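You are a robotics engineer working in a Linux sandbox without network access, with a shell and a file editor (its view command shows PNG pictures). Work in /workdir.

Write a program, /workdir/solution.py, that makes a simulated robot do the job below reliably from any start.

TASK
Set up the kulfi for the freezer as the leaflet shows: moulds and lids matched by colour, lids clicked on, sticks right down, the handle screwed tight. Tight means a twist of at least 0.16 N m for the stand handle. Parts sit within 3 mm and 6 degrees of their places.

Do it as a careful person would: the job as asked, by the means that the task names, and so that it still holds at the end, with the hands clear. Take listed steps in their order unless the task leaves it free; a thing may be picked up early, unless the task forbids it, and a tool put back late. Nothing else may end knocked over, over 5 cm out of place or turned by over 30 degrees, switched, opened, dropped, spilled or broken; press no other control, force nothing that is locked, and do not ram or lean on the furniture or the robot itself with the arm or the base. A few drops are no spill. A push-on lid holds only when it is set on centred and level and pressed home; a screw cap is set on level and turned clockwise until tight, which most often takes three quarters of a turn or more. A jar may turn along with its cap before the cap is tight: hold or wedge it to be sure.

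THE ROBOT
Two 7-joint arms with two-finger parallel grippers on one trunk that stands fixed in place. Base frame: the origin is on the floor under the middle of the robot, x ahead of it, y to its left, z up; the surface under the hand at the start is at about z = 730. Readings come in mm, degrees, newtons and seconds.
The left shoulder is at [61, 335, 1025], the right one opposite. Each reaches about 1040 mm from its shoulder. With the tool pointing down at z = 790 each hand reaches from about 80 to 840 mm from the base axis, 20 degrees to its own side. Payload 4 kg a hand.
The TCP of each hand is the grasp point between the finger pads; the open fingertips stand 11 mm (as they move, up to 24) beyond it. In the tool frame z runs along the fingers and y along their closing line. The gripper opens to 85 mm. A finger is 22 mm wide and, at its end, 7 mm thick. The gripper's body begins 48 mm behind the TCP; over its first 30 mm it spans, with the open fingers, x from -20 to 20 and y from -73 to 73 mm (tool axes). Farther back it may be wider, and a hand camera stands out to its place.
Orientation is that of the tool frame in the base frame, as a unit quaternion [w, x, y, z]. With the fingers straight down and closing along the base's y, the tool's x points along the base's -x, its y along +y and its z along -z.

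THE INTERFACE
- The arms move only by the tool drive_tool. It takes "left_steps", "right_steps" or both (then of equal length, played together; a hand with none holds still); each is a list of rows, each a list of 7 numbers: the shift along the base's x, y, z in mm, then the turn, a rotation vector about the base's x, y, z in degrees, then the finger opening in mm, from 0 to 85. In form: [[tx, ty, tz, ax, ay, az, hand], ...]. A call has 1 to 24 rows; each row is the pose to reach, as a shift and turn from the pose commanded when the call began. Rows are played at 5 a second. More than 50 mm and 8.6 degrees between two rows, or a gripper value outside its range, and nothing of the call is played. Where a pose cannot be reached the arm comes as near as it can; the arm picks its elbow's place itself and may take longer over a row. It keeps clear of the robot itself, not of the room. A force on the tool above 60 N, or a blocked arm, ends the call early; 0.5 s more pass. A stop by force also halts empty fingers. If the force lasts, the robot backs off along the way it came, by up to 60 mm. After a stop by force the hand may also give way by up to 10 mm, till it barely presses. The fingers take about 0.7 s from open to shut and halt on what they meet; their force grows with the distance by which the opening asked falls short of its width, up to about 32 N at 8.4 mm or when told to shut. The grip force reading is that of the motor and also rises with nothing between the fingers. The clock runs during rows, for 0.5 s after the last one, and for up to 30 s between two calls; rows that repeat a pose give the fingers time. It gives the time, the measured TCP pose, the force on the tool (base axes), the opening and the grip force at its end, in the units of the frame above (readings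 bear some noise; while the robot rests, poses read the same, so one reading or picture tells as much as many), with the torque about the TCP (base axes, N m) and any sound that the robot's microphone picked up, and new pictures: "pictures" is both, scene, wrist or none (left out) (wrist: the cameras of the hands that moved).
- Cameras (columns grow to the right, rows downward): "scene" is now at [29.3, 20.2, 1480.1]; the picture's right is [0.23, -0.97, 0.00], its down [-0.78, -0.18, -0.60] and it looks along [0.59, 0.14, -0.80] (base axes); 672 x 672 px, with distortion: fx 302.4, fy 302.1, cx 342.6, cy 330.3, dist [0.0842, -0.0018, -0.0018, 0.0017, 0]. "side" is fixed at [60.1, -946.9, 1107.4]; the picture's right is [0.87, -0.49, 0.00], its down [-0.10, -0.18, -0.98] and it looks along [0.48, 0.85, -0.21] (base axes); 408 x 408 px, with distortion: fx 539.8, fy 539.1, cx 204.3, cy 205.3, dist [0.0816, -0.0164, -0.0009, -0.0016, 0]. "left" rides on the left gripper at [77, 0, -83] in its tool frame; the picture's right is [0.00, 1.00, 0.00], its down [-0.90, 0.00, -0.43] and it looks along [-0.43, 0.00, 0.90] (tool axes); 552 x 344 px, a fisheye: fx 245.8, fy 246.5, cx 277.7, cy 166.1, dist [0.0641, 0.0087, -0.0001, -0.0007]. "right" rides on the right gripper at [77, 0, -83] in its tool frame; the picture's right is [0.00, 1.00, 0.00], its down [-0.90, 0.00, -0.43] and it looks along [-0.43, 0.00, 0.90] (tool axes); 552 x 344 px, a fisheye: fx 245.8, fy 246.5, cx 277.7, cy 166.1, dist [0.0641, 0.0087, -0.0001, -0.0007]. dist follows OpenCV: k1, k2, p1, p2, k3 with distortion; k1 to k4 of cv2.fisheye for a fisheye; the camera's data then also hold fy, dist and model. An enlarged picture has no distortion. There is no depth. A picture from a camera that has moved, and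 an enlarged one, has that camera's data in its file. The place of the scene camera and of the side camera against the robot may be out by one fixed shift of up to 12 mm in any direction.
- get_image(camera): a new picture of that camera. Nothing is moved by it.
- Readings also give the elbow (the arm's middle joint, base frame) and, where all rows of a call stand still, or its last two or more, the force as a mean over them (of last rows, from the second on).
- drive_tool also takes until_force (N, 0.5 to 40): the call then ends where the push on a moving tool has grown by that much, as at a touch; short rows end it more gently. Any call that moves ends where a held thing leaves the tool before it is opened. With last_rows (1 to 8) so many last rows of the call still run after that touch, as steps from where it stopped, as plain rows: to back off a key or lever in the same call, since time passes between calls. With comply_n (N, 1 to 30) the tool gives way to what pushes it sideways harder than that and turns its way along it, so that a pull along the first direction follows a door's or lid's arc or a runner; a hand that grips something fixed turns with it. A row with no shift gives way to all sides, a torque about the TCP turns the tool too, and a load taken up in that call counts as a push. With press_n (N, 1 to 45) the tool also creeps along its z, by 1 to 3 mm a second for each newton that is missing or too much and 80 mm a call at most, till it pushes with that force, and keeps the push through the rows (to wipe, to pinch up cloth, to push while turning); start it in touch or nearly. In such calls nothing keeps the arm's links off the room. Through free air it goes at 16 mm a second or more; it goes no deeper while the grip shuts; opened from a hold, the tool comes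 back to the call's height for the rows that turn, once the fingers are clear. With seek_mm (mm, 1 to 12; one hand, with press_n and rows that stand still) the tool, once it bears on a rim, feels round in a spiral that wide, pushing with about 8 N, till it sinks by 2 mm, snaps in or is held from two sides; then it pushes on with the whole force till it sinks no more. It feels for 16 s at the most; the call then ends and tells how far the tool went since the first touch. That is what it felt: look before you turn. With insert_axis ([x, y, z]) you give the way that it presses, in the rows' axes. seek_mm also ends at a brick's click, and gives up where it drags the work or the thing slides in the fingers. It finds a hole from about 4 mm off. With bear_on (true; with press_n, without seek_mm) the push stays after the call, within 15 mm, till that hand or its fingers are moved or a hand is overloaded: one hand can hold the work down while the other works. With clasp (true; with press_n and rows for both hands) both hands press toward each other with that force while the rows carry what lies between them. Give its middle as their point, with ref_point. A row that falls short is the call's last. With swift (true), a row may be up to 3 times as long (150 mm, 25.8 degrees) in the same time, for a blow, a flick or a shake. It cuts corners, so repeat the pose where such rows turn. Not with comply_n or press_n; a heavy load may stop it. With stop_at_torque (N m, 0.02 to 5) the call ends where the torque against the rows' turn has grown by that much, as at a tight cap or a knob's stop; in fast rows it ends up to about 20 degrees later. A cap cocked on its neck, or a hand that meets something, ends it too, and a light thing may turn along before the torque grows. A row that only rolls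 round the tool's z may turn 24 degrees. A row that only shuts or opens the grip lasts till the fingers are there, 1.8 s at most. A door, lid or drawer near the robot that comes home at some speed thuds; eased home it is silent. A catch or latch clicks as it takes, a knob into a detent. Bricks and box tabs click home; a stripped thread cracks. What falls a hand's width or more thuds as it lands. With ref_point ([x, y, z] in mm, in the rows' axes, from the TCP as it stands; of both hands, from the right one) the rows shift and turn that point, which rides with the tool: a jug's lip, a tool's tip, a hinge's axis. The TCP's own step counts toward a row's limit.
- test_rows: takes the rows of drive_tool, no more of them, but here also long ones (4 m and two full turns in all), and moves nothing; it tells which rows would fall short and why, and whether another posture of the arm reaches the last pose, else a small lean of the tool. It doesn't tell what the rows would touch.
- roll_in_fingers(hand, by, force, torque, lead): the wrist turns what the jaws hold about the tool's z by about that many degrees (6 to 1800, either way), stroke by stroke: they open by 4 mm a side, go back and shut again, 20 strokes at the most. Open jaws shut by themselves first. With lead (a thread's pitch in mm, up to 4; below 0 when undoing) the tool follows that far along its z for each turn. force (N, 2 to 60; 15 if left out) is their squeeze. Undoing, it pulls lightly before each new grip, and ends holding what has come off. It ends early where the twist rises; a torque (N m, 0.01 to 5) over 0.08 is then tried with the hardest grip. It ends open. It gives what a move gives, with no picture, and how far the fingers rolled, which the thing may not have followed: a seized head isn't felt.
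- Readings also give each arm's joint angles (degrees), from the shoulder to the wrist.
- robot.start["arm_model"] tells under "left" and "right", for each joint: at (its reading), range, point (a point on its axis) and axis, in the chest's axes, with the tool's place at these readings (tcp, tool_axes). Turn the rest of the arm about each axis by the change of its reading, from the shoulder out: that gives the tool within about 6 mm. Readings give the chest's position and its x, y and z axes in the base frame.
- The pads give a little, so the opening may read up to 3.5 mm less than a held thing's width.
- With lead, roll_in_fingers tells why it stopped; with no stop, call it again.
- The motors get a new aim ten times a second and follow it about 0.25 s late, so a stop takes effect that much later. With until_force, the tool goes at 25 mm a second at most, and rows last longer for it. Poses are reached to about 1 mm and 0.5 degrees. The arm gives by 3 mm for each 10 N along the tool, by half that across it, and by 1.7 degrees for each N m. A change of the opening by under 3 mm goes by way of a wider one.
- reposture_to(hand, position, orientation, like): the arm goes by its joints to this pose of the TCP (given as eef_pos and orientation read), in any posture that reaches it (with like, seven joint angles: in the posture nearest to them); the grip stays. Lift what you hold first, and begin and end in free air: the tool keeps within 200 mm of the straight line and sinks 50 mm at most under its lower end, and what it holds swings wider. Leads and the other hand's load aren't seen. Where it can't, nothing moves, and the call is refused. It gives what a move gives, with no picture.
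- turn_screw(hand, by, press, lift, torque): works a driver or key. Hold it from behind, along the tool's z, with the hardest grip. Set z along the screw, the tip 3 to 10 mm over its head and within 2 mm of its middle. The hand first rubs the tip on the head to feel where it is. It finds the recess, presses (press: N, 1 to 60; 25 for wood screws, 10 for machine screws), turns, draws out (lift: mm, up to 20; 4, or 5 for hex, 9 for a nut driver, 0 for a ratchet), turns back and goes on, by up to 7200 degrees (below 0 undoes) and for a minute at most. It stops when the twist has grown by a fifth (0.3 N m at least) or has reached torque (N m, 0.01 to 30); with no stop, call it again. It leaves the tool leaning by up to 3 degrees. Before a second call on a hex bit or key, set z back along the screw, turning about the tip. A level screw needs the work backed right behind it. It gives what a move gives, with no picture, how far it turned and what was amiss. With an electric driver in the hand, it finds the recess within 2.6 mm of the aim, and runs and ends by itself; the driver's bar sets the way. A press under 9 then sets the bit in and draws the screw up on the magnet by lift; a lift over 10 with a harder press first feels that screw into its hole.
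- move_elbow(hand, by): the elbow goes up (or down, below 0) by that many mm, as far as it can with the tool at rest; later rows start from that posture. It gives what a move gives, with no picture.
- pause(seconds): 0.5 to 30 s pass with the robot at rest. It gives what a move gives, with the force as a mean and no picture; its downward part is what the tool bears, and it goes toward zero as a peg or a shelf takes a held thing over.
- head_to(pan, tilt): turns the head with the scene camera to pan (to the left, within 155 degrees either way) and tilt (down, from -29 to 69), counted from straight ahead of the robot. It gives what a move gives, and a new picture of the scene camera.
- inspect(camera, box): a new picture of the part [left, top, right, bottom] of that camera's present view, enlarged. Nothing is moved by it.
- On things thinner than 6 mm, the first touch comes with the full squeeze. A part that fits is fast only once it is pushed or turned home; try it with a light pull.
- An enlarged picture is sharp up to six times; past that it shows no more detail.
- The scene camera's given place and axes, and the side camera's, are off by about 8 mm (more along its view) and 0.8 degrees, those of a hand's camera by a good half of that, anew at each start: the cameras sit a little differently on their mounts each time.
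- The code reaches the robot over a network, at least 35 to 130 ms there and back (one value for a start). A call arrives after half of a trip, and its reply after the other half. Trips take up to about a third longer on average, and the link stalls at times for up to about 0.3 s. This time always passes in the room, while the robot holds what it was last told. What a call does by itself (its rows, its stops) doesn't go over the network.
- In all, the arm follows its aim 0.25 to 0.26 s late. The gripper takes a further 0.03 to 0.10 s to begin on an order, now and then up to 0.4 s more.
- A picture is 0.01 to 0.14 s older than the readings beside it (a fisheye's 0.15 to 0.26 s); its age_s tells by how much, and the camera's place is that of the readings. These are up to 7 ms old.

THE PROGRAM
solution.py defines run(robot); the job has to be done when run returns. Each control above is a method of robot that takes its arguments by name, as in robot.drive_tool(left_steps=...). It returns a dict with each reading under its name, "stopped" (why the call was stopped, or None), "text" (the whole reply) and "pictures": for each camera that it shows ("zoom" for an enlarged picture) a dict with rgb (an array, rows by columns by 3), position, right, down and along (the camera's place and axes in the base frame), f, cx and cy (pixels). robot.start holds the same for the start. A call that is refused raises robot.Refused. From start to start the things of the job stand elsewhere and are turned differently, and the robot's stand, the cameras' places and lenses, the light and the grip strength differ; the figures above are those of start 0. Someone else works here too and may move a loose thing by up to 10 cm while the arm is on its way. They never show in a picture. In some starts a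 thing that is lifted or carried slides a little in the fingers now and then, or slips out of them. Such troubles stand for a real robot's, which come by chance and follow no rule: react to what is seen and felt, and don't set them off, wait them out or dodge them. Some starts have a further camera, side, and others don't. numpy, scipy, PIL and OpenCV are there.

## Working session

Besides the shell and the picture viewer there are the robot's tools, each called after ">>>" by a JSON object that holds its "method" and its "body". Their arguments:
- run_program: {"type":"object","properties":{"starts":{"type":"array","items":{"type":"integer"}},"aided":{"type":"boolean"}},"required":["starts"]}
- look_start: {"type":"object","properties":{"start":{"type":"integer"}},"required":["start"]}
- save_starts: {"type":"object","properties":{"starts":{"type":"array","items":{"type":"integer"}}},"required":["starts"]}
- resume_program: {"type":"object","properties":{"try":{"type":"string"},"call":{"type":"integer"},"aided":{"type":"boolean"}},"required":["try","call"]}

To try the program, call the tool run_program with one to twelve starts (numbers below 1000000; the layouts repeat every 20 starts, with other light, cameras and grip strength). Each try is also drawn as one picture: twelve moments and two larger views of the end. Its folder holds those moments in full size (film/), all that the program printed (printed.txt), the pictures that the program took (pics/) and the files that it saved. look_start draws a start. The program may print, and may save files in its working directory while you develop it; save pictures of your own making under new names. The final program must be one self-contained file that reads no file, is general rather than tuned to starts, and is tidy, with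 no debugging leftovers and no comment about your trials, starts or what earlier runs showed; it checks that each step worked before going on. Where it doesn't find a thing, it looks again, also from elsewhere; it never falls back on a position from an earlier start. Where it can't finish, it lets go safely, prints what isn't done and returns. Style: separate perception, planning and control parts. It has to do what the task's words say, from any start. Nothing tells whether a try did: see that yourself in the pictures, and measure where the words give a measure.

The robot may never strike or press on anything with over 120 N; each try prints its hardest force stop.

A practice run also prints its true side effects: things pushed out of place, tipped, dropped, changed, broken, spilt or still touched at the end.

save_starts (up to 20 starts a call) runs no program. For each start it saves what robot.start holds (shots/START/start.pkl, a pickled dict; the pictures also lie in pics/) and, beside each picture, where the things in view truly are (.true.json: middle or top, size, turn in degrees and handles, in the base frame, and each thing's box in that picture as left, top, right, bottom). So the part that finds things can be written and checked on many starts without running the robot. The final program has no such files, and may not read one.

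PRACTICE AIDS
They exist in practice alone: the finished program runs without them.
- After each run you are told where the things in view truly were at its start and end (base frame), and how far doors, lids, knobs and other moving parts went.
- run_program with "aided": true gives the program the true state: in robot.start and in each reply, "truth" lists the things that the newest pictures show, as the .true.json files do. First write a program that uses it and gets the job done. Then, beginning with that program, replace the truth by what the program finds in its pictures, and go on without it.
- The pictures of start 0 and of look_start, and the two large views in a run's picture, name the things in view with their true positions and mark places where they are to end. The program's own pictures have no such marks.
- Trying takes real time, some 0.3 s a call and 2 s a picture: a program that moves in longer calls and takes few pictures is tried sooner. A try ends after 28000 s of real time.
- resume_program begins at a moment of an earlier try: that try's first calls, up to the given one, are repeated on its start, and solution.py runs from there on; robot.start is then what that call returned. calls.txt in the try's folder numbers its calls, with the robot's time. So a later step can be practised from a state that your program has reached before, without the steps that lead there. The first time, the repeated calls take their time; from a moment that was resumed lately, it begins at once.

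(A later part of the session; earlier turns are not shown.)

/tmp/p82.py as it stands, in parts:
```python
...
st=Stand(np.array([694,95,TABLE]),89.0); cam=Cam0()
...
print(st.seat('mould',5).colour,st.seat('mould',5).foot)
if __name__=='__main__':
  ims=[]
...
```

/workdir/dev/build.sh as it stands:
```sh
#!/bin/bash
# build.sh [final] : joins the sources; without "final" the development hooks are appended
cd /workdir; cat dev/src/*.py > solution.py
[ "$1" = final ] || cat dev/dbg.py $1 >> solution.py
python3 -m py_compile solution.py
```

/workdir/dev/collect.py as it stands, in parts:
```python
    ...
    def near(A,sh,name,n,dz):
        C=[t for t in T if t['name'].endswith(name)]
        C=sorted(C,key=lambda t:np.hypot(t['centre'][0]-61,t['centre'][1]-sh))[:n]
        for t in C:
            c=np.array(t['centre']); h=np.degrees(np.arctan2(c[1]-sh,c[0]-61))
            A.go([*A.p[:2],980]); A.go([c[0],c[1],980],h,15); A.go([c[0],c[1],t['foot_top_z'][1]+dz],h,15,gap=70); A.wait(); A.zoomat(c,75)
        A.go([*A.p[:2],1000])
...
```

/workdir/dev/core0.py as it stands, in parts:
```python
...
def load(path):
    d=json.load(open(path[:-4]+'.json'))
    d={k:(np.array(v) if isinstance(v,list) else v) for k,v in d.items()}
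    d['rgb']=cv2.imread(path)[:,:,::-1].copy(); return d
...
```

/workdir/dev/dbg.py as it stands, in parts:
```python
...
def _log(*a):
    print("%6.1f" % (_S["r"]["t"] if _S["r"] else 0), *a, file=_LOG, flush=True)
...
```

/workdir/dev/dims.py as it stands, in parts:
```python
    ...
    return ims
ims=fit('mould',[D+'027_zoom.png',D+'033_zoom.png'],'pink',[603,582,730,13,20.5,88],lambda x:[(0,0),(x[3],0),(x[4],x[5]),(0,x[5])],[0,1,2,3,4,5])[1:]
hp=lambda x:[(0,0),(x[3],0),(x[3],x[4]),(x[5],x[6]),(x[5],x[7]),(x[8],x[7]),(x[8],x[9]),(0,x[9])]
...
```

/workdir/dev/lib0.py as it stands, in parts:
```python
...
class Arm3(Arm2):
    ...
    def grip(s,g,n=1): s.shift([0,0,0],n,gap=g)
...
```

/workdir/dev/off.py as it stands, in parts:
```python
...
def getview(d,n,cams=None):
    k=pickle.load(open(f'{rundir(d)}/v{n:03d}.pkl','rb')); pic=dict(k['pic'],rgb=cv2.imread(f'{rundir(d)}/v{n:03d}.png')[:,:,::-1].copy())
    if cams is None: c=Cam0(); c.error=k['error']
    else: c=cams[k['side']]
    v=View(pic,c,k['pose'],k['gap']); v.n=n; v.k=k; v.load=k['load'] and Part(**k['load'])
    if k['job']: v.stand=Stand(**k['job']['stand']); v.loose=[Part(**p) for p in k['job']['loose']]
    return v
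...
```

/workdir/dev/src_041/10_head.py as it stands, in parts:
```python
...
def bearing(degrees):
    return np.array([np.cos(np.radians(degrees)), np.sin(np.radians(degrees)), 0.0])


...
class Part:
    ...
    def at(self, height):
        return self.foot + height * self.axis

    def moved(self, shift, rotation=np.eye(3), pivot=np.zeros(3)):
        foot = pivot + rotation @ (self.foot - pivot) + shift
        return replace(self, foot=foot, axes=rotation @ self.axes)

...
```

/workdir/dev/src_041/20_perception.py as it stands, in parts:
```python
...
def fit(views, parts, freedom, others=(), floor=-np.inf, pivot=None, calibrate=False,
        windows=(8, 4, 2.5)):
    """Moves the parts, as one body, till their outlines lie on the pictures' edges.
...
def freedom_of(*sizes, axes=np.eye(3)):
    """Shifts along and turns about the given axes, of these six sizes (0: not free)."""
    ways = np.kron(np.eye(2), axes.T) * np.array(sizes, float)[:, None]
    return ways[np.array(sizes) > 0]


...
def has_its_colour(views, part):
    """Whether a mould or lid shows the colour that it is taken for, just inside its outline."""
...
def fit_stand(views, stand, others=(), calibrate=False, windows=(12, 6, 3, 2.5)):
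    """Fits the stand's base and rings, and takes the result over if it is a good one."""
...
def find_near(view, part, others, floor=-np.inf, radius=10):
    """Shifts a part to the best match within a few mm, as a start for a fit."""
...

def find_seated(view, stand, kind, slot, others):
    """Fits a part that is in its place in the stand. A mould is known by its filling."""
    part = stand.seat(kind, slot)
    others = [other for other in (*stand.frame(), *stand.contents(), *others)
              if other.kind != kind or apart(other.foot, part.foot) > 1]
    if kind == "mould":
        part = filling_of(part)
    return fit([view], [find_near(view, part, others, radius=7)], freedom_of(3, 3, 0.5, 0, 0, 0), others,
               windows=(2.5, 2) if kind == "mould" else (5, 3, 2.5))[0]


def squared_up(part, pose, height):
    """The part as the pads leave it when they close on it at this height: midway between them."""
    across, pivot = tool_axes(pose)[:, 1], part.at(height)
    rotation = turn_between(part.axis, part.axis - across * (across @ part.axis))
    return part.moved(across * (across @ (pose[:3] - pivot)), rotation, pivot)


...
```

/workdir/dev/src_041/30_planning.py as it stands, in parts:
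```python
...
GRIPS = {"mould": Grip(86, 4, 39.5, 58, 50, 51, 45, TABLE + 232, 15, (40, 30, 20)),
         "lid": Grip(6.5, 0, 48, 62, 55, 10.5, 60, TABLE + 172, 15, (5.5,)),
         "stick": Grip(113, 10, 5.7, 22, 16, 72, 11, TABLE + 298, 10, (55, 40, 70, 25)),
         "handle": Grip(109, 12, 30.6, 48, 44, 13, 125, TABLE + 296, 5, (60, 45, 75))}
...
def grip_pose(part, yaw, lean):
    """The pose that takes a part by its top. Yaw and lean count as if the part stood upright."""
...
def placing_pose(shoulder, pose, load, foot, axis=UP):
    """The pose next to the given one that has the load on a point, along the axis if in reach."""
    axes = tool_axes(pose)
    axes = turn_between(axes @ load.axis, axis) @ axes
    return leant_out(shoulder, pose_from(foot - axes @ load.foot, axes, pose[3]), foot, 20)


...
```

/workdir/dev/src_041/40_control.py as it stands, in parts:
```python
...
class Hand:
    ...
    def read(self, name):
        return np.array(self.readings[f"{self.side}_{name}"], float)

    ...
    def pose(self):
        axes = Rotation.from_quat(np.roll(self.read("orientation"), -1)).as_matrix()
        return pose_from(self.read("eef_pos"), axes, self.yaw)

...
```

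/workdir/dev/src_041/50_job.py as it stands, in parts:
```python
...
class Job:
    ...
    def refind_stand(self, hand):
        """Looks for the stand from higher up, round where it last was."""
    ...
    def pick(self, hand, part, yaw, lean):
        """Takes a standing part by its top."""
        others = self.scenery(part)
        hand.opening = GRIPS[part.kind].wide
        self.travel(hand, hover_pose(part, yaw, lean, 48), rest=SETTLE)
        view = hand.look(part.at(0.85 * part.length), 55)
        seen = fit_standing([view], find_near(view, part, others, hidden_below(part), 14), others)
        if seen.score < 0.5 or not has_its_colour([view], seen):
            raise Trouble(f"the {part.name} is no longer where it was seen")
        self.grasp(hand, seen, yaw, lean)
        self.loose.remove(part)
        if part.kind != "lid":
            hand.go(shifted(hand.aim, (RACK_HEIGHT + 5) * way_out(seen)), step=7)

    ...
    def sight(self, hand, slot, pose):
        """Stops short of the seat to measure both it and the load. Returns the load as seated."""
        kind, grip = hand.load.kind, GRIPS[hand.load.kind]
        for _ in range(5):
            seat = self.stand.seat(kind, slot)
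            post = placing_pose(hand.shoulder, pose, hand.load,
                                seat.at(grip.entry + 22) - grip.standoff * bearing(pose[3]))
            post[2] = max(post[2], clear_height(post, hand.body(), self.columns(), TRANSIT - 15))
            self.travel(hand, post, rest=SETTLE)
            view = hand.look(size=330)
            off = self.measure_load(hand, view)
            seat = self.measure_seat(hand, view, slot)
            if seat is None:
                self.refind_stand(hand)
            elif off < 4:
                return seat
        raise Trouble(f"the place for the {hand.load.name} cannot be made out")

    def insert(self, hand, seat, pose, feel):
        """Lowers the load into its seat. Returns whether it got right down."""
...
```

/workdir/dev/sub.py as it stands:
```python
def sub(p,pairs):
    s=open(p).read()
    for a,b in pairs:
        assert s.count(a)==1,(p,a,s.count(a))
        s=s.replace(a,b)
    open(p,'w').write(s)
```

View /workdir/dev/v/a.png

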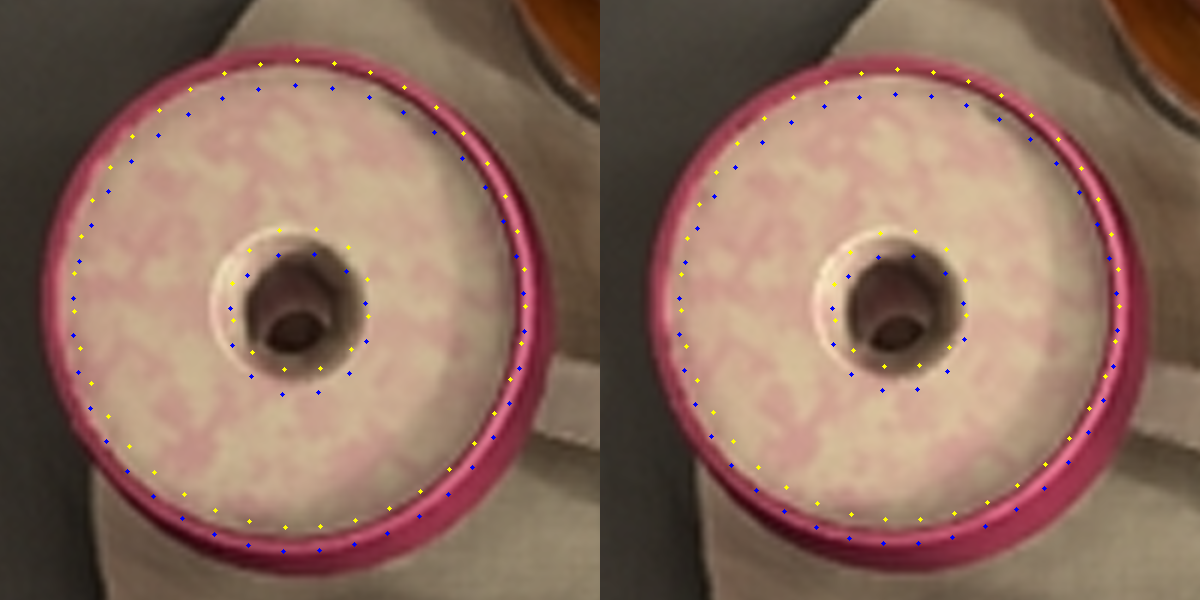

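```bash
cd /workdir; cat > /tmp/p.py <<'E'
from sub import sub
sub('/workdir/dev/src/20_perception.py',[('''    return fit([view], [find_near(view, part, others, radius=7)], freedom_of(3, 3, 0.5, 0, 0, 0), others,
               windows=(2.5, 2) if kind == "mould" else (5, 3, 2.5))[0]
''','''    near = find_near(view, part, others, radius=7)
    guesses = [near, part, *(near.moved(1.3 * bearing(yaw)) for yaw in range(0, 360, 90))]
    windows = (2.5, 2) if kind == "mould" else (5, 3, 2.5)
    return max((fit([view], [guess], freedom_of(3, 3, 0.5, 0, 0, 0), others, windows=windows)[0]
                for guess in guesses), key=lambda mark: mark.score)
''')])
sub('/workdir/dev/src/50_job.py',[('''        kind, grip = hand.load.kind, GRIPS[hand.load.kind]
        for _ in range(5):
            seat = self.stand.seat(kind, slot)
            post = placing_pose(hand.shoulder, pose, hand.load,
                                seat.at(grip.entry + 22) - grip.standoff * bearing(pose[3]))
''','''        kind, grip = hand.load.kind, GRIPS[hand.load.kind]
        aside = 0.0
        for sidestep in (15, -15, 25, -25, 0):
            foot = self.stand.seat(kind, slot).at(grip.entry + 22) - grip.standoff * bearing(pose[3])
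            post = placing_pose(hand.shoulder, pose, hand.load, foot + aside * bearing(pose[3] + 90))
'''),
('''                self.refind_stand(hand)
            elif off < 4:
                return seat
''','''                self.refind_stand(hand)
                aside = sidestep
            elif off < 4:
                return seat
        self.blocked.append(pose)
'''),
('''        if seen.score < 0.5 or not has_its_colour([view], seen):
''','''        if seen.score < 0.5 or not has_its_colour([view], seen):
            self.blocked.append(grip_pose(part, yaw, lean))
''')])
E
dev/py /tmp/p.py; dev/py /tmp/p82.py | grep src_041 | cut -c1-75; dev/py /tmp/p58.py | cut -c1-110 | tail -6
cat > /tmp/reg3.py <<'E'
import os,re,copy,time
from off import *
import off
from multiprocessing import Pool
def cut(p): s=open(p).read(); return s[s.index('def find_seated'):s.index('def squared_up')]
SRC=[cut('/workdir/dev/src_041/20_perception.py'),cut('/workdir/dev/src/20_perception.py')]
def job(x):
    d,n,kind,slot=x; v=getview(d,n); st=v.stand; oth=list(v.loose)+([v.load] if v.load else [])
    if 290<v.picture['f']<330: off.fit_stand([v],st,[v.load or st.seat('mould',slot)])
    out=[]
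    for s in SRC:
        exec(s,off.__dict__); t=time.process_time(); m=off.find_seated(v,st,kind,slot,oth); out.append((m.foot[:2]-st.seat(kind,slot).foot[:2],m.score,time.process_time()-t))
    return x,v.load is None,out
if __name__=='__main__':
    items=[]
    for f in sorted(glob.glob('/workdir/runs/03[5-8]_*/log.txt')):
        items+=[(f.split('/')[-2],int(n),k,int(s)) for n,k,s in re.findall(r'SEATED (\d+) (\w+) (\d)',open(f).read())]
    with Pool(2) as p: R=p.map(job,items,8)
    for kind in('mould','lid'):
        S=[r for r in R if r[0][2]==kind]; diff=np.array([np.linalg.norm(o[0][0]-o[1][0]) for *_,o in S])
        print(kind,len(S),'shift mean %.2f max %.2f'%(diff.mean(),diff.max()),'min score old %.2f new %.2f'%tuple(np.min([(o[0][1],o[1][1]) for *_,o in S],0)),'s per fit %.2f'%np.mean([o[1][2] for *_,o in S]))
        for (x,post,o),dd in zip(S,diff):
            if dd>0.7 or np.linalg.norm(o[1][0])>3: print('  ',x,post,*['%s s%.2f'%(a.round(1),b) for a,b,_ in o])
E
OMP_NUM_THREADS=1 timeout 500 dev/py /tmp/reg3.py 2>&1 | head -16 | cut -c1-150
```

```text
src_041 202 True near [-1.  1.  0.] fit [0.47 1.34 0.47] s0.88 direct [0.47
src_041 207 True near [-1.  1.  0.] fit [0.46 1.36 0.48] s0.86 direct [0.46
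src_041 211 True near [-1.  1.  0.] fit [0.54 1.4  0.51] s0.88 direct [0.54
src_041 215 True near [-1.  1.  0.] fit [0.46 1.37 0.46] s0.85 direct [0.46
src_041 220 True near [-1.  1.  0.] fit [0.45 1.39 0.5 ] s0.87 direct [0.45
309 True seat [772.58 234.79 812.6 ] near [ 0. -1.  0.] pink lid(771.7,234.8,812.3 t0.0 s0.73) direct pink lid
315 True seat [772.4  234.74 812.6 ] near [0. 0. 0.] pink lid(771.6,234.7,812.4 t0.0 s0.72) direct pink lid(77
321 True seat [772.53 234.58 812.6 ] near [ 0. -1.  0.] pink lid(771.6,234.6,812.4 t0.0 s0.65) direct pink lid
327 True seat [772.52 234.49 812.6 ] near [0. 0. 0.] pink lid(771.8,234.5,812.4 t0.0 s0.75) direct pink lid(77
334 True seat [772.47 234.65 812.6 ] near [0. 0. 0.] pink lid(771.4,234.7,812.4 t0.0 s0.72) direct pink lid(77
372 True seat [772.52 234.57 812.6 ] near [0. 0. 0.] pink lid(771.5,234.7,812.5 t0.0 s0.76) direct pink lid(77
mould 102 shift mean 0.05 max 2.37 min score old 0.23 new 0.31 s per fit 0.13
   ('036_start41', 18, 'mould', 0) True [-7.6  7.5] s0.85 [-7.6  7.5] s0.86
   ('036_start41', 50, 'mould', 4) True [ 1.3 -0.3] s0.31 [-0.8  0.7] s0.87
   ('036_start45', 30, 'mould', 2) True [-4.2 -7.9] s0.23 [-4.3 -8.7] s0.31
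   ('037_start41', 44, 'mould', 3) True [-7.8  0.1] s0.60 [-7.9  0.1] s0.62
   ('037_start45', 35, 'mould', 4) True [-2.3  6.7] s0.81 [-2.3  6.7] s0.81
lid 45 shift mean 0.00 max 0.04 min score old 0.77 new 0.77 s per fit 0.21
```

```bash
cd /workdir; ls runs/041_start74/pics/*_zoom.png | sed 's/.*\///; s/_zoom.png//' | sed -n 13,80p | tr '\n' ' '; echo; cat dev/hook_fault.py | head -50
```

```text
041 048 055 058 064 072 075 081 088 090 100 102 104 108 110 112 116 118 121 123 129 135 138 143 150 152 162 164 166 170 172 174 178 180 182 195 205 211 215 217 220 223 225 227 231 233 235 237 243 249 251 256 268 272 281 286 295 300 302 304 307 309 311 314 316 318 321 325 

# scripted faults: n-th put_in of a kind
_FAULTS = {("mould", 1): "swing+", ("mould", 4): "swing-", ("mould", 6): "open", ("lid", 2): "open", ("stick", 1): "home", ("stick", 4): "wrong", ("handle", 1): "open"}
_cnt = Counter(); _F = {"now": None}
_put_in0, _ml0, _pb0 = Job.put_in, Job.measure_load, Job.put_back
def _swing(hand, deg):
    h = hand.held; hand.held = h.moved(0, turn_by(deg * tool_axes(hand.pose)[:, 1]), h.at(GRIPS[h.kind].height))
def _put_in1(self, hand, slot, pose):
    _cnt[hand.load.kind] += 1; f = _F["now"] = _FAULTS.get((hand.load.kind, _cnt[hand.load.kind])); _log("FAULT", f)
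    if f in ("swing+", "swing-"):
        _swing(hand, 4.2 if f == "swing+" else -4.2); hand.held = hand.held.moved(2.3 * tool_axes(hand.pose)[:, 0] * (1 if f == "swing+" else -1) - 2.5 * UP)
    elif f:
        self.sight(hand, slot, pose)
        if f == "wrong": _swing(hand, 11)
        raise Trouble("scripted " + f)
    _put_in0(self, hand, slot, pose)
def _ml1(self, hand, view): return 0.0 if _F["now"] in ("swing+", "swing-") else _ml0(self, hand, view)
def _pb1(self, hand):
    if _F["now"] == "open":
        _F["now"] = None; hand.source = None
    _log("PUT BACK to", hand.source and _p(hand.source[0])); _pb0(self, hand)
Job.put_in, Job.measure_load, Job.put_back = _put_in1, _ml1, _pb1
```

```bash
cd /workdir; cat > dev/hook_unseen.py <<'E'

# scripted: the seat is declared unseen so many times at the n-th put_in of a kind
_MISS = {("mould", 2): 1, ("mould", 5): 4, ("lid", 1): 2, ("lid", 3): 5, ("lid", 6): 3, ("stick", 1): 1, ("stick", 2): 2, ("stick", 4): 3, ("stick", 5): 5, ("stick", 7): 4, ("handle", 1): 3}
_cnt = Counter(); _M = {"left": 0}
_put_in0, _ms0 = Job.put_in, Job.measure_seat
def _put_in1(self, hand, slot, pose):
    _cnt[hand.load.kind] += 1; _M["left"] = _MISS.get((hand.load.kind, _cnt[hand.load.kind]), 0)
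    _log("PUTIN", hand.side, hand.load.kind, slot, np.round(pose), "forced", _M["left"]); _put_in0(self, hand, slot, pose)
def _ms1(self, hand, view, slot):
    r = _ms0(self, hand, view, slot); _log("SEATSEEN", hand.load.kind, slot, None if r is None else np.round(r.foot[:2], 1), np.round(hand.pose[:3]))
    _M["left"] -= 1
    return None if _M["left"] >= 0 else r
Job.put_in, Job.measure_seat = _put_in1, _ms1
E
dev/py sim1.py 2>&1 | tail -2; awk 'length>110' dev/src/*.py | wc -l; dev/build.sh dev/hook_unseen.py
```

```text
Done. The handle is tightened to 0.50 N m.
258 1982
0
```

>>> {"method": "run_program", "body": {"starts": [82,74], "aided": true}}

```text
start 82: the program ran to its end; ended at 1693 s after 714 calls; force stops 0; side effects: kulfi stick4 on the floor; picture: runs/042_start82/film.png
truly, at the start (base frame, mm): kulfi stand middle [694.0, 95.0, 764.0], turned -91.0 degrees; green kulfi mould middle [650.0, 318.0, 779.0], turned -90.0 degrees; kulfi stick middle [544.0, -69.0, 798.0], turned -87.0 degrees; orange kulfi mould middle [545.0, 160.0, 774.0], turned 106.0 degrees; kulfi stick middle [546.0, -105.0, 798.0], turned -87.0 degrees; pink kulfi mould middle [530.0, 484.0, 774.0], turned 147.0 degrees; kulfi stick middle [549.0, -141.0, 798.0], turned -87.0 degrees; green kulfi mould middle [560.0, 318.0, 779.0], turned -90.0 degrees; kulfi stick middle [551.0, -177.0, 798.0], turned -87.0 degrees; orange kulfi mould middle [717.0, 254.0, 774.0], turned -77.0 degrees; kulfi stick middle [553.0, -212.0, 798.0], turned -87.0 degrees; pink kulfi mould middle [773.0, 369.0, 774.0], turned 30.0 degrees; kulfi stick middle [555.0, -248.0, 798.0], turned -87.0 degrees; green mould lid middle [670.0, -248.0, 739.0], turned -72.0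 degrees; orange mould lid middle [633.0, -171.0, 739.0], turned -177.0 degrees; pink mould lid middle [782.0, -63.0, 739.0], turned -53.0 degrees
truly, at the end (base frame, mm): kulfi stand middle [694.0, 96.0, 764.0], turned -91.0 degrees; green kulfi mould middle [693.0, 34.0, 779.0], turned -115.0 degrees; kulfi stick middle [695.0, 158.0, 822.0], turned -53.0 degrees; orange kulfi mould middle [641.0, 128.0, 779.0], turned 100.0 degrees; kulfi stick middle [641.0, 128.0, 822.0], turned -54.0 degrees; pink kulfi mould middle [638.0, 65.0, 779.0], turned 55.0 degrees; kulfi stick middle [693.0, 35.0, 822.0], turned -55.0 degrees; green kulfi mould middle [695.0, 159.0, 779.0], turned -104.0 degrees; kulfi stick middle [638.0, 64.0, 822.0], turned -70.0 degrees; orange kulfi mould middle [749.0, 64.0, 779.0], turned -31.0 degrees; kulfi stick middle [277.0, -251.0, 3.0], turned 75.0 degrees; pink kulfi mould middle [748.0, 127.0, 779.0], turned 3.0 degrees; kulfi stick middle [748.0, 65.0, 822.0], turned -48.0 degrees; green mould lid middle [693.0, 34.0, 823.0], turned -51.0 degrees; orange mould lid middle [749.0, 64.0, 823.0], turned 125.0 degrees; pink mould lid middle [638.0, 65.0, 823.0], turned 30.0 degrees
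Mishap: the place for the pink lid cannot be made out
Mishap: the stick does not go into its place
Mishap: the place for the stick cannot be made out
Mishap: the stick does not go into its place
Mishap: no stick is in sight
Mishap: no stick is in sight
Mishap: no stick is in sight
Mishap: no stick is in sight
Mishap: no stick is in sight
Mishap: no stick is in sight
Mishap: no stick is in sight
Not done: 1 x stick, 1 x handle

start 74: the program ran to its end; ended at 1470 s after 639 calls; force stops 0; side effects: kulfi handle on the floor; picture: runs/042_start74/film.png
truly, at the start (base frame, mm): kulfi stand middle [749.0, 154.0, 764.0], turned -87.0 degrees; green kulfi mould middle [780.0, 337.0, 774.0], turned 149.0 degrees; kulfi stick middle [602.0, -14.0, 798.0], turned -93.0 degrees; orange kulfi mould middle [603.0, 226.0, 774.0], turned -166.0 degrees; kulfi stick middle [600.0, -50.0, 798.0], turned -93.0 degrees; pink kulfi mould middle [751.0, 520.0, 774.0], turned 22.0 degrees; kulfi stick middle [598.0, -86.0, 798.0], turned -93.0 degrees; green kulfi mould middle [610.0, 368.0, 779.0], turned -90.0 degrees; kulfi stick middle [597.0, -122.0, 798.0], turned -93.0 degrees; orange kulfi mould middle [700.0, 290.0, 779.0], turned -90.0 degrees; kulfi stick middle [595.0, -158.0, 798.0], turned -93.0 degrees; pink kulfi mould middle [767.0, 453.0, 774.0], turned -98.0 degrees; kulfi stick middle [593.0, -194.0, 798.0], turned -93.0 degrees; green mould lid middle [724.0, -177.0, 739.0], turned -11.0 degrees; orange mould lid middle [730.0, -102.0, 739.0], turned -97.0 degrees; pink mould lid middle [787.0, 8.0, 739.0], turned 174.0 degrees
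truly, at the end (base frame, mm): kulfi stand middle [749.0, 154.0, 764.0], turned -87.0 degrees; green kulfi mould middle [746.0, 216.0, 779.0], turned 134.0 degrees; kulfi stick middle [695.0, 120.0, 822.0], turned -79.0 degrees; orange kulfi mould middle [693.0, 182.0, 779.0], turned -167.0 degrees; kulfi stick middle [692.0, 182.0, 822.0], turned -51.0 degrees; pink kulfi mould middle [695.0, 120.0, 779.0], turned -3.0 degrees; kulfi stick middle [746.0, 216.0, 822.0], turned -45.0 degrees; green kulfi mould middle [752.0, 91.0, 779.0], turned -114.0 degrees; kulfi stick middle [752.0, 91.0, 822.0], turned -78.0 degrees; orange kulfi mould middle [805.0, 125.0, 779.0], turned -81.0 degrees; kulfi stick middle [802.0, 188.0, 822.0], turned -31.0 degrees; pink kulfi mould middle [803.0, 188.0, 779.0], turned -157.0 degrees; kulfi stick middle [805.0, 126.0, 822.0], turned -52.0 degrees; green mould lid middle [752.0, 91.0, 823.0], turned -54.0 degrees; orange mould lid middle [805.0, 125.0, 823.0], turned -96.0 degrees; pink mould lid middle [695.0, 120.0, 823.0], turned 134.0 degrees
Mishap: the orange mould slipped out of the left hand
Mishap: the place for the green lid cannot be made out
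Mishap: the green lid slipped out of the right hand
Mishap: the place for the stick cannot be made out
Mishap: the handle slipped out of the left hand
Mishap: no handle is in sight
Mishap: no handle is in sight
Mishap: no handle is in sight
Mishap: no handle is in sight
Mishap: no handle is in sight
Mishap: no handle is in sight
Not done: 1 x handle
```

```bash
cd /workdir; cp dev/final_041.py solution.py; for s in 82 74; do echo "== $s"; grep -n -E "PUTIN|SEATSEEN|Mishap|TROUBLE|put_back" runs/042_start$s/log.txt | awk '/PUTIN .* stick/{f=1} f' | sed 's/  */ /g' | cut -c1-100 | head -64; done
```

```text
== 82
804: 631.8 PUTIN left stick 3 [693. 160. 883. -15. 10. 0.] forced 1
821: 636.2 SEATSEEN stick 3 [696.1 158.9] [682. 164. 981.]
842: 644.4 SEATSEEN stick 3 [696.1 158.7] [689. 176. 980.]
869: 669.2 PUTIN left stick 4 [639. 129. 883. -20. 10. 0.] forced 2
886: 673.5 SEATSEEN stick 4 [641.2 128.7] [628. 133. 979.]
907: 679.9 SEATSEEN stick 4 [641. 128.5] [635. 149. 980.]
927: 686.5 SEATSEEN stick 4 [641. 128.7] [622. 118. 979.]
952: 710.0 PUTIN left stick 0 [691. 34. 883. -26. 15. -0.] forced 0
969: 714.2 SEATSEEN stick 0 [692.2 33.3] [680. 38. 982.]
995: 738.4 PUTIN left stick 2 [747. 127. 882. -17. 20. 0.] forced 3
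1012: 742.9 SEATSEEN stick 2 [749. 125.5] [737. 133. 977.]
1033: 751.3 SEATSEEN stick 2 [748.7 125.5] [737. 145. 977.]
1054: 759.6 SEATSEEN stick 2 [749. 125.7] [730. 116. 978.]
1075: 767.9 SEATSEEN stick 2 [748.7 125.5] [745. 153. 981.]
1090: 771.4 SEATSEEN stick 2 [748.8 125.3] [744. 153. 980.]
1116: 780.5 SEATSEEN stick 2 [748.8 125.5] [735. 130. 980.]
1141: 791.5 SEATSEEN stick 2 [748.7 125.6] [735. 131. 978.]
1167: 818.5 SEATSEEN stick 2 [749.6 125.7] [735. 132. 979.]
1179: 842.3 >> put_back left
1188: 850.2 << put_back 
1245: 965.0 PUTIN left stick 5 [637. 67. 883. -25. 10. 0.] forced 5
1262: 968.2 SEATSEEN stick 5 [637.8 65.4] [628. 72. 980.]
1282: 976.1 SEATSEEN stick 5 [637.8 65.2] [633. 85. 981.]
1303: 984.2 SEATSEEN stick 5 [637.6 65.4] [621. 56. 981.]
1323: 992.0 SEATSEEN stick 5 [637.5 65.4] [639. 95. 982.]
1343:1000.7 SEATSEEN stick 5 [637.7 65.8] [618. 48. 981.]
1353:1005.5 >> put_back left
1361:1017.1 << put_back 
1416:1129.6 PUTIN left stick 5 [637. 68. 883. -55. 10. 0.] forced 0
1433:1133.4 SEATSEEN stick 5 [638. 65.5] [629. 77. 982.]
1457:1154.4 PUTIN left stick 2 [746. 127. 882. -17. 20. 0.] forced 4
1474:1159.1 SEATSEEN stick 2 [750.1 125.5] [734. 129. 981.]
1494:1166.7 SEATSEEN stick 2 [750.1 125.6] [740. 142. 980.]
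1515:1174.3 SEATSEEN stick 2 [750.4 125.8] [731. 119. 979.]
1536:1182.0 SEATSEEN stick 2 [749.9 125.3] [743. 154. 978.]
1557:1190.3 SEATSEEN stick 2 [750.1 125.6] [730. 106. 981.]
1579:1198.2 SEATSEEN stick 2 [750. 125.7] [737. 130. 980.]
1602:1205.9 SEATSEEN stick 2 [749.7 125.4] [738. 131. 981.]
1633:1240.2 SEATSEEN stick 2 [750. 126.] [734. 128. 980.]
1652:1258.7 >> put_back left
1664:1279.8 << put_back 
1697:1348.9 PUTIN left stick 1 [743. 65. 882. -12. 25. 0.] forced 0
1714:1353.2 SEATSEEN stick 1 [748.5 64.6] [732. 66. 981.]
== 74
900: 757.1 PUTIN left stick 4 [692. 184. 883. -13. 10. 0.] forced 1
917: 761.3 SEATSEEN stick 4 [692.2 181.8] [679. 184. 982.]
938: 768.8 SEATSEEN stick 4 [692.2 181.6] [685. 199. 982.]
963: 793.5 PUTIN left stick 5 [695. 120. 883. -19. 10. 0.] forced 2
980: 797.3 SEATSEEN stick 5 [694.8 120.2] [682. 128. 981.]
1000: 805.5 SEATSEEN stick 5 [694.8 119.9] [688. 137. 979.]
1021: 814.0 SEATSEEN stick 5 [694.8 120.2] [676. 112. 977.]
1045: 837.1 PUTIN left stick 3 [744. 217. 883. -10. 15. -0.] forced 0
1062: 841.4 SEATSEEN stick 3 [744.8 216.7] [732. 218. 980.]
1086: 864.3 PUTIN left stick 0 [749. 91. 882. -19. 20. -0.] forced 3
1103: 868.2 SEATSEEN stick 0 [751.2 90.7] [735. 95. 981.]
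1124: 877.3 SEATSEEN stick 0 [751. 90.6] [742. 110. 978.]
1145: 886.6 SEATSEEN stick 0 [751.1 90.8] [731. 83. 983.]
1166: 895.6 SEATSEEN stick 0 [750.8 90.5] [747. 119. 982.]
1191: 919.4 PUTIN left stick 1 [800. 126. 882. -6. 25. 0.] forced 5
1208: 923.9 SEATSEEN stick 1 [804.6 124.3] [786. 127. 979.]
1229: 932.9 SEATSEEN stick 1 [804.6 124.4] [790. 142. 976.]
1250: 941.5 SEATSEEN stick 1 [804.4 124.6] [788. 117. 974.]
1271: 951.1 SEATSEEN stick 1 [804.6 124.4] [794. 150. 976.]
1292: 960.9 SEATSEEN stick 1 [804.8 124.5] [788. 98. 981.]
1301: 965.5 >> put_back left
1309: 976.3 << put_back 
1348:1042.6 PUTIN left stick 2 [798. 189. 882. -11. 25. -0.] forced 0
1365:1047.3 SEATSEEN stick 2 [802.7 188. ] [788. 190. 981.]
1394:1072.7 PUTIN left stick 1 [801. 125. 882. -6. 25. -0.] forced 4
1411:1077.0 SEATSEEN stick 1 [804.8 124.3] [788. 124. 980.]
1432:1086.6 SEATSEEN stick 1 [804.6 124.5] [793. 142. 982.]
1453:1095.3 SEATSEEN stick 1 [804.4 124.5] [792. 111. 978.]
1474:1104.9 SEATSEEN stick 1 [804.4 124.3] [792. 153. 980.]
1495:1114.1 SEATSEEN stick 1 [804.5 124.7] [783. 102. 979.]
1518:1134.8 PUTIN left handle None [746. 155. 906. -15. 15. -0.] forced 3
```

```bash
cd /workdir; ls; ls dev; cat dev/lg.sh; wc -l dev/src/*
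```

```text
__pycache__
dev
pics
runs
shots
solution.py
start0
__pycache__
build.sh
cal0.py
cal1.py
cal2.py
cal3.py
collect.py
core0.py
dbg.py
dims.py
e1.py
e2.py
e3.py
e4.py
e5.py
e6.py
final_039.py
final_040.py
final_041.py
hook_drop.py
hook_fault.py
hook_unseen.py
lg.sh
lib0.py
m0.npy
mont.py
off.py
py
sim0.py
sim1.py
src
src_025
src_030
src_032
src_034
src_037
src_040
src_041
sub.py
t1.py
t10.py
t11.py
t12.py
t13.py
t14.py
t15.py
t16.py
t17.py
t18.py
t19.py
t2.py
t20.py
t21.py
t22.py
t23.py
t24.py
t25.py
t26.py
t27.py
t28.py
t29.py
t3.py
t30.py
t31.py
t32.py
t33.py
t4.py
t5.py
t6.py
t7.py
t8.py
t9.py
v
#!/bin/bash
# lg.sh run from to : compact log
sed -n "${2:-1},${3:-9999}p" /workdir/runs/$1*/log.txt | sed "s/ elb \[[^]]*\]//; s/stopped in row \([0-9]*\) ([a-z]* hand): the force on the tool changed.*/TOUCH \1/; s/{'until_force': \([0-9.]*\)}/uf\1/; s/, 'insert_axis': \[0, 0, -1\]//; s/  */ /g; s/; the commanded.*//" | cut -c1-${W:-230}
  214 dev/src/10_head.py
  617 dev/src/20_perception.py
  499 dev/src/30_planning.py
  168 dev/src/40_control.py
  487 dev/src/50_job.py
 1985 total
```

```bash
cd /workdir; W=220 dev/lg.sh 042_start82 1075 1190
```

```text
 767.9 SEATSEEN stick 2 [748.7 125.5] [745. 153. 981.]
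 767.9 TRUTH call 363 stick(741,153,921 y-48 t7)
 771.4 drive l 8 -> [743.7 153. 979.9 -16.6 15.4 -1. ] miss [-1.4 1.1 -0.3] gap 6.1 F [-0.4 1.3 -0.8] Tz 0.01
 771.4 LOOK 123
 771.4 LOOK 124
 771.4 HELD 124 stick(734.1,154.5,859.1 t7.0 s0.28) foot off (tool) [-13.1 1.5 -4.4] turn [-0.7 -7. -0.3]
 771.4 fit [123] base(694.3,95.3,730.0 t0.0 s0.99) moved [ 0.2 -0.1 0. ] [0.99 0.95 0.97 1. 0.98 1. 0.97] 
 771.4 LOOK 125
 771.4 fit [125] pink lid(748.8,125.3,812.4 t0.0 s0.97) moved [-0.8 -0.2 -0.2] axis [0. 0.]
 771.4 fit [125] pink lid(748.8,125.3,812.4 t0.0 s0.97) moved [-0.8 -0.2 -0.2] axis [0. 0.]
 771.4 fit [125] pink lid(748.8,125.3,812.4 t0.0 s0.97) moved [-2.1 -0.2 -0.2] axis [0. 0.]
 771.4 fit [125] pink lid(748.8,125.3,812.4 t0.0 s0.97) moved [-0.8 -1.5 -0.2] axis [0. 0.]
 771.4 fit [125] pink lid(748.8,125.3,812.4 t0.0 s0.97) moved [ 0.5 -0.2 -0.2] axis [0. 0.]
 771.4 fit [125] pink lid(748.8,125.3,812.4 t0.0 s0.97) moved [-0.8 1.1 -0.2] axis [0. 0.]
 771.4 SEATED 125 lid 2 [-0.8 -0.2 -0.2] s0.97
 771.4 SEATSEEN stick 2 [748.8 125.3] [744. 153. 980.]
 771.4 << sight 
 771.4 >> insert left stick(748.8,125.3,760.0 t0.0 s0.00) [746.6 127.1 882.4 -16.9 20. 0. ]
 771.4 TRUTH call 367 stick(742,126,917 y-48 t7)
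 774.5 drive l 6 -> [744.6 126.3 975.3 -16.6 15.4 -1. ] miss [0.4 0.3 0.3] gap 6.1 F [-0.2 0.1 0.4] Tz 0.02
 774.5 TRUTH call 368 stick(742,126,899 y-48 t7)
 775.9 drive l 4 uf4 -> [744. 126.3 957.4 -16.7 15.3 -1.1] miss [1. 0.3 0.2] gap 6.1 F [-0.1 0.3 0.8] Tz -0.05
 776.8 drive l 2 -> [745. 126.4 957.8 -16.6 15.4 -1. ] miss [ 0.4 0.3 -0.1] gap 6.1 F [ 0.7 -0.5 -0.3] Tz -0.01
 776.8 TRUTH call 370 stick(743,126,889 y-48 t8)
 778.3 drive l 19 uf4 -> [745.4 126.3 947.6 -16.6 15.2 -1. ] miss [ -0.1 0.3 -75. ] gap 6.1 F [ 0.6 -0.1 0.3] Tz 0.0 TOUCH 5
 778.3 << insert 
 778.3 >> sight left 2 [746.6 127.1 882.4 -16.9 20. 0. ]
 778.3 TRUTH call 371 stick(732,130,921 y-48 t8)
 780.5 drive l 8 -> [735.1 130.3 980. -16.5 15.3 -1.3] miss [ 0.2 -0.3 -0.4] gap 6.1 F [-0.4 -0.3 0.3] Tz -0.02
 780.5 LOOK 126
 780.5 LOOK 127
 780.5 HELD 127 stick(723.1,132.8,859.5 t8.3 s0.23) foot off (tool) [-15.2 0.7 -5.4] turn [-0.3 -8.2 -0.3]
 780.5 fit [126] base(694.2,95.4,730.0 t0.0 s0.94) moved [-0.1 0.1 0. ] [0.94 0.95 1. 0.98 0.88 0.32 0.94] 
 780.5 LOOK 128
 780.5 fit [128] pink lid(748.8,125.5,812.4 t0.0 s0.97) moved [-0.7 -0. -0.2] axis [0. 0.]
 780.5 fit [128] pink lid(748.8,125.5,812.4 t0.0 s0.97) moved [-0.7 -0. -0.2] axis [0. 0.]
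 780.5 fit [128] pink lid(748.8,125.5,812.4 t0.0 s0.95) moved [-2. -0. -0.2] axis [0. 0.]
 780.5 fit [128] pink lid(748.8,125.5,812.4 t0.0 s0.95) moved [-0.7 -1.3 -0.2] axis [0. 0.]
 780.5 fit [128] pink lid(748.8,125.5,812.4 t0.0 s0.97) moved [ 0.6 -0. -0.2] axis [0. 0.]
 780.5 fit [128] pink lid(748.8,125.5,812.4 t0.0 s0.97) moved [-0.7 1.3 -0.2] axis [0. 0.]
 780.5 SEATED 128 lid 2 [-0.7 -0. -0.2] s0.97
 780.5 SEATSEEN stick 2 [748.8 125.5] [735. 130. 980.]
 780.5 << sight 
 780.5 >> insert left stick(748.8,125.5,760.0 t0.0 s0.00) [746.6 127.1 882.4 -16.9 20. 0. ]
 782.7 drive l 3 -> [744.4 127.3 974.9 -16.5 15.3 -1.3] miss [ 0.6 -0.5 0.7] gap 6.1 F [-0.1 -0.2 0.1] Tz -0.02
 784.0 drive l 4 uf4 -> [743.9 127.1 957.8 -16.5 15.2 -1.3] miss [ 1.1 -0.3 -0.2] gap 6.1 F [ 0.7 -0.2 -0.7] Tz 0.02
 785.0 drive l 2 -> [746.2 127.6 957.7 -16.5 15.3 -1.3] miss [-0.5 -0.8 -0.1] gap 6.1 F [0.5 0. 0.2] Tz 0.01
 786.0 drive l 2 -> [745. 126.1 957.8 -16.5 15.3 -1.3] miss [ 0.1 0.5 -0.2] gap 6.1 F [-1. 0.3 -1.1] Tz 0.01
 787.0 drive l 2 -> [746.1 127.6 957.7 -16.5 15.3 -1.3] miss [-0.9 -0.5 -0.2] gap 6.1 F [ 0.2 0.1 -0.9] Tz -0.02
 788.0 drive l 2 -> [745. 127.3 958. -16.5 15.3 -1.3] miss [-0.2 -0.5 -0.5] gap 6.1 F [ 0.3 -0.4 0.2] Tz -0.03
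 789.4 drive l 19 uf4 -> [745.6 125.8 947.6 -16.5 15.3 -1.3] miss [ -0.8 1.2 -75.3] gap 6.1 F [ 0.2 -0.6 -0.2] Tz 0.0 TOUCH 4
 789.4 << insert 
 789.4 >> sight left 2 [746.6 127.1 882.4 -16.9 20. 0. ]
 791.5 drive l 8 -> [735. 131. 978.2 -16.5 15.3 -1.3] miss [ 0.2 -0.9 1.4] gap 6.1 F [-0.5 0. 0.3] Tz 0.03
 791.5 LOOK 129
 791.5 LOOK 130
 791.5 HELD 130 stick(724.1,133.2,857.6 t7.7 s0.26) foot off (tool) [-14.1 0.7 -4.9] turn [-0.3 -7.6 -0.2]
 791.5 fit [129] base(694.1,95.5,730.0 t0.0 s0.92) moved [-0.1 0. 0. ] [0.92 0.99 1. 0.98 0.88 0.2 0.94] 
 791.5 LOOK 131
 791.5 fit [131] pink lid(748.7,125.6,812.4 t0.0 s0.95) moved [-0.7 -0. -0.2] axis [0. 0.]
 791.5 fit [131] pink lid(748.7,125.6,812.4 t0.0 s0.95) moved [-0.7 -0. -0.2] axis [0. 0.]
 791.5 fit [131] pink lid(748.7,125.6,812.4 t0.0 s0.95) moved [-2. -0. -0.2] axis [0. 0.]
 791.5 fit [131] pink lid(748.7,125.6,812.4 t0.0 s0.95) moved [-0.7 -1.3 -0.2] axis [0. 0.]
 791.5 fit [131] pink lid(748.7,125.6,812.4 t0.0 s0.95) moved [ 0.6 -0. -0.2] axis [0. 0.]
 791.5 fit [131] pink lid(748.7,125.6,812.4 t0.0 s0.95) moved [-0.7 1.3 -0.2] axis [0. 0.]
 791.5 SEATED 131 lid 2 [-0.7 -0. -0.2] s0.95
 791.5 SEATSEEN stick 2 [748.7 125.6] [735. 131. 978.]
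 791.5 << sight 
 791.5 >> insert left stick(748.7,125.6,760.0 t0.0 s0.00) [746.6 127.1 882.4 -16.9 20. 0. ]
 794.3 drive l 5 -> [744.2 127.7 974.3 -16.5 15.3 -1.3] miss [ 0.7 -0.8 1.3] gap 6.1 F [ 0.5 0.3 -0.8] Tz 0.02
 795.7 drive l 4 uf4 -> [744.4 127.4 957.6 -16.5 15.2 -1.3] miss [ 0.5 -0.5 0. ] gap 6.1 F [-0.1 0.8 0.1] Tz 0.01
 796.6 drive l 2 -> [744.7 127.4 958.3 -16.5 15.3 -1.3] miss [ 0.7 -0.6 -0.6] gap 6.1 F [ 0.3 -0.2 0.2] Tz 0.01
 798.1 drive l 20 uf4 -> [744.9 127.4 947.4 -16.5 15.3 -1.3] miss [ 0.3 -0.4 -75.2] gap 6.1 F [0.9 0.2 0.5] Tz 0.02 TOUCH 4
 815.2 drive l 8 {'press_n': 9, 'seek_mm': 4} -> [744.7 127.9 946.7 -15.9 16.3 -1.4] miss [ 0.2 -0.5 0.7] gap 6.1 F [ 1.1 -0.2 9.6] Tz 0.0 the left tool went since the first touch: [-0.2, 0.5, -0.8]
 815.2 TRUTH call 391 stick(740,128,888 y-46 t10)
 816.3 drive l 17 uf4 -> [743.7 128.4 946.5 -16.1 15.8 -1.1] miss [ 1.2 -1. -79.7] gap 6.1 F [ 0. -0.3 -0.2] Tz 0.0 TOUCH 3
 816.3 << insert 
 816.3 >> sight left 2 [746.6 127.1 882.4 -16.9 20. 0. ]
 816.3 TRUTH call 392 stick(731,132,921 y-47 t10)
 818.5 drive l 8 -> [735.4 131.8 979.4 -17. 15.2 -1.3] miss [-0.3 -1.7 0.2] gap 6.1 F [0.1 0.1 0.1] Tz 0.0
 818.5 LOOK 132
 818.5 LOOK 133
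 818.5 HELD 133 stick(719.5,135.5,859.6 t10.4 s0.13) foot off (tool) [-18.8 0.7 -7. ] turn [ -0.3 -10.1 -0.3]
 818.5 fit [132] base(693.9,95.3,730.0 t0.0 s0.91) moved [-0.3 -0.1 0. ] [0.91 1. 1. 0.95 0.95 0.32 0.98] 
 818.5 LOOK 134
 818.5 fit [134] pink lid(749.6,125.7,812.3 t0.0 s0.97) moved [ 0.5 0.2 -0.3] axis [0. 0.]
 818.5 fit [134] pink lid(749.6,125.7,812.3 t0.0 s0.97) moved [ 0.5 0.2 -0.3] axis [0. 0.]
 818.5 fit [134] pink lid(749.6,125.7,812.3 t0.0 s0.97) moved [-0.8 0.2 -0.3] axis [0. 0.]
 818.5 fit [134] pink lid(749.6,125.7,812.3 t0.0 s0.97) moved [ 0.5 -1.1 -0.3] axis [0. 0.]
 818.5 fit [134] pink lid(749.6,125.7,812.3 t0.0 s0.97) moved [ 1.8 0.2 -0.3] axis [0. 0.]
 818.5 fit [134] pink lid(749.6,125.7,812.3 t0.0 s0.95) moved [ 0.5 1.5 -0.3] axis [0. 0.]
 818.5 SEATED 134 lid 2 [ 0.5 0.2 -0.3] s0.97
 818.5 SEATSEEN stick 2 [749.6 125.7] [735. 132. 979.]
 818.5 << sight 
 818.5 >> insert left stick(749.6,125.7,760.0 t0.0 s0.00) [746.6 127.1 882.4 -16.9 20. 0. ]
 821.2 drive l 5 -> [746. 127.1 975.6 -17. 15.2 -1.3] miss [-0.2 -0. 0. ] gap 6.1 F [-0.2 0.1 -0.2] Tz 0.0
 822.6 drive l 4 uf4 -> [745.7 126.8 957.3 -16.5 15.2 -1.3] miss [0.1 0.3 0.3] gap 6.1 F [-0.3 -0.9 0.1] Tz -0.02
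 824.0 drive l 19 uf4 -> [746.1 125.9 946.4 -16.5 15.1 -1.3] miss [ -0.3 1.1 -73.5] gap 6.1 F [-0.7 0.5 0.8] Tz -0.01 TOUCH 4
 824.0 TRUTH call 399 stick(742,125,886 y-36 t17)
 841.2 drive l 8 {'press_n': 9, 'seek_mm': 4} -> [749.7 123.2 943. -15.6 15.7 -0.4] miss [-3.6 2.7 3.4] gap 6.1 F [2.1 3. 8.1] Tz -0.06 the left tool went since the first touch: [3.3, -2.7, -3.4]
 842.3 drive l 16 uf4 -> [749.5 122.6 942.4 -15.6 15.8 -0.6] miss [ -3.4 3.3 -74.7] gap 6.1 F [ 0.5 -0.7 0. ] Tz 0.01 TOUCH 3
 842.3 << insert 
 842.3 !! put_in Trouble the stick does not go into its place
 842.3 >> clear_hands
 842.3 >> put_back left
 842.3 TRUTH call 401 stick(541,-165,838 y-76 t21)
 846.0 drive l 15 -> [ 548.9 -173.9 894.3 -55.5 12.9 -1.3] miss [ 0.5 -2.9 -1.3] gap 6.1 F [ 0.9 -1. 1.3] Tz 0.0
 846.0 TRUTH call 402 stick(541,-167,817 y-76 t21)
 847.9 drive l 11 uf4 -> [ 549.1 -176.6 873. -55.5 12.8 -1.3] miss [ 0.2 0.7 -25.9] gap 6.1 F [-0.5 -0.1 0.1] Tz 0.01 TOUCH 7
 847.9 TRUTH call 403 stick(622,-181,733 y12 t90)
 848.9 drive l 1 -> [ 549.1 -176.5 872.9 -56. 12.7 -1.3] miss [ 0. -0.1 0.1] gap 16.0 F [ 0.4 0.6 -0.2] Tz -0.01
 848.9 TRUTH call 404 stick(698,-165,733 y-168 t90)
 850.2 drive l 4 -> [ 548.9 -175.9 908.4 -56. 12.8 -1.3] miss [ 0.2 -0.6 -0.5] gap 16.0 F [ 0.3 -0.2 1. ] Tz -0.01
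 850.2 << put_back 
 850.2 TRUTH call 405 stick(715,-161,733 y12 t90)
 854.1 drive l 16 -> [ 479.5 427.3 1059.5 -0.5 0.1 0.3] miss [0.5 2.7 0.5] gap 16.0 F [ 0.5 -0.4 -0.1] Tz -0.03
```

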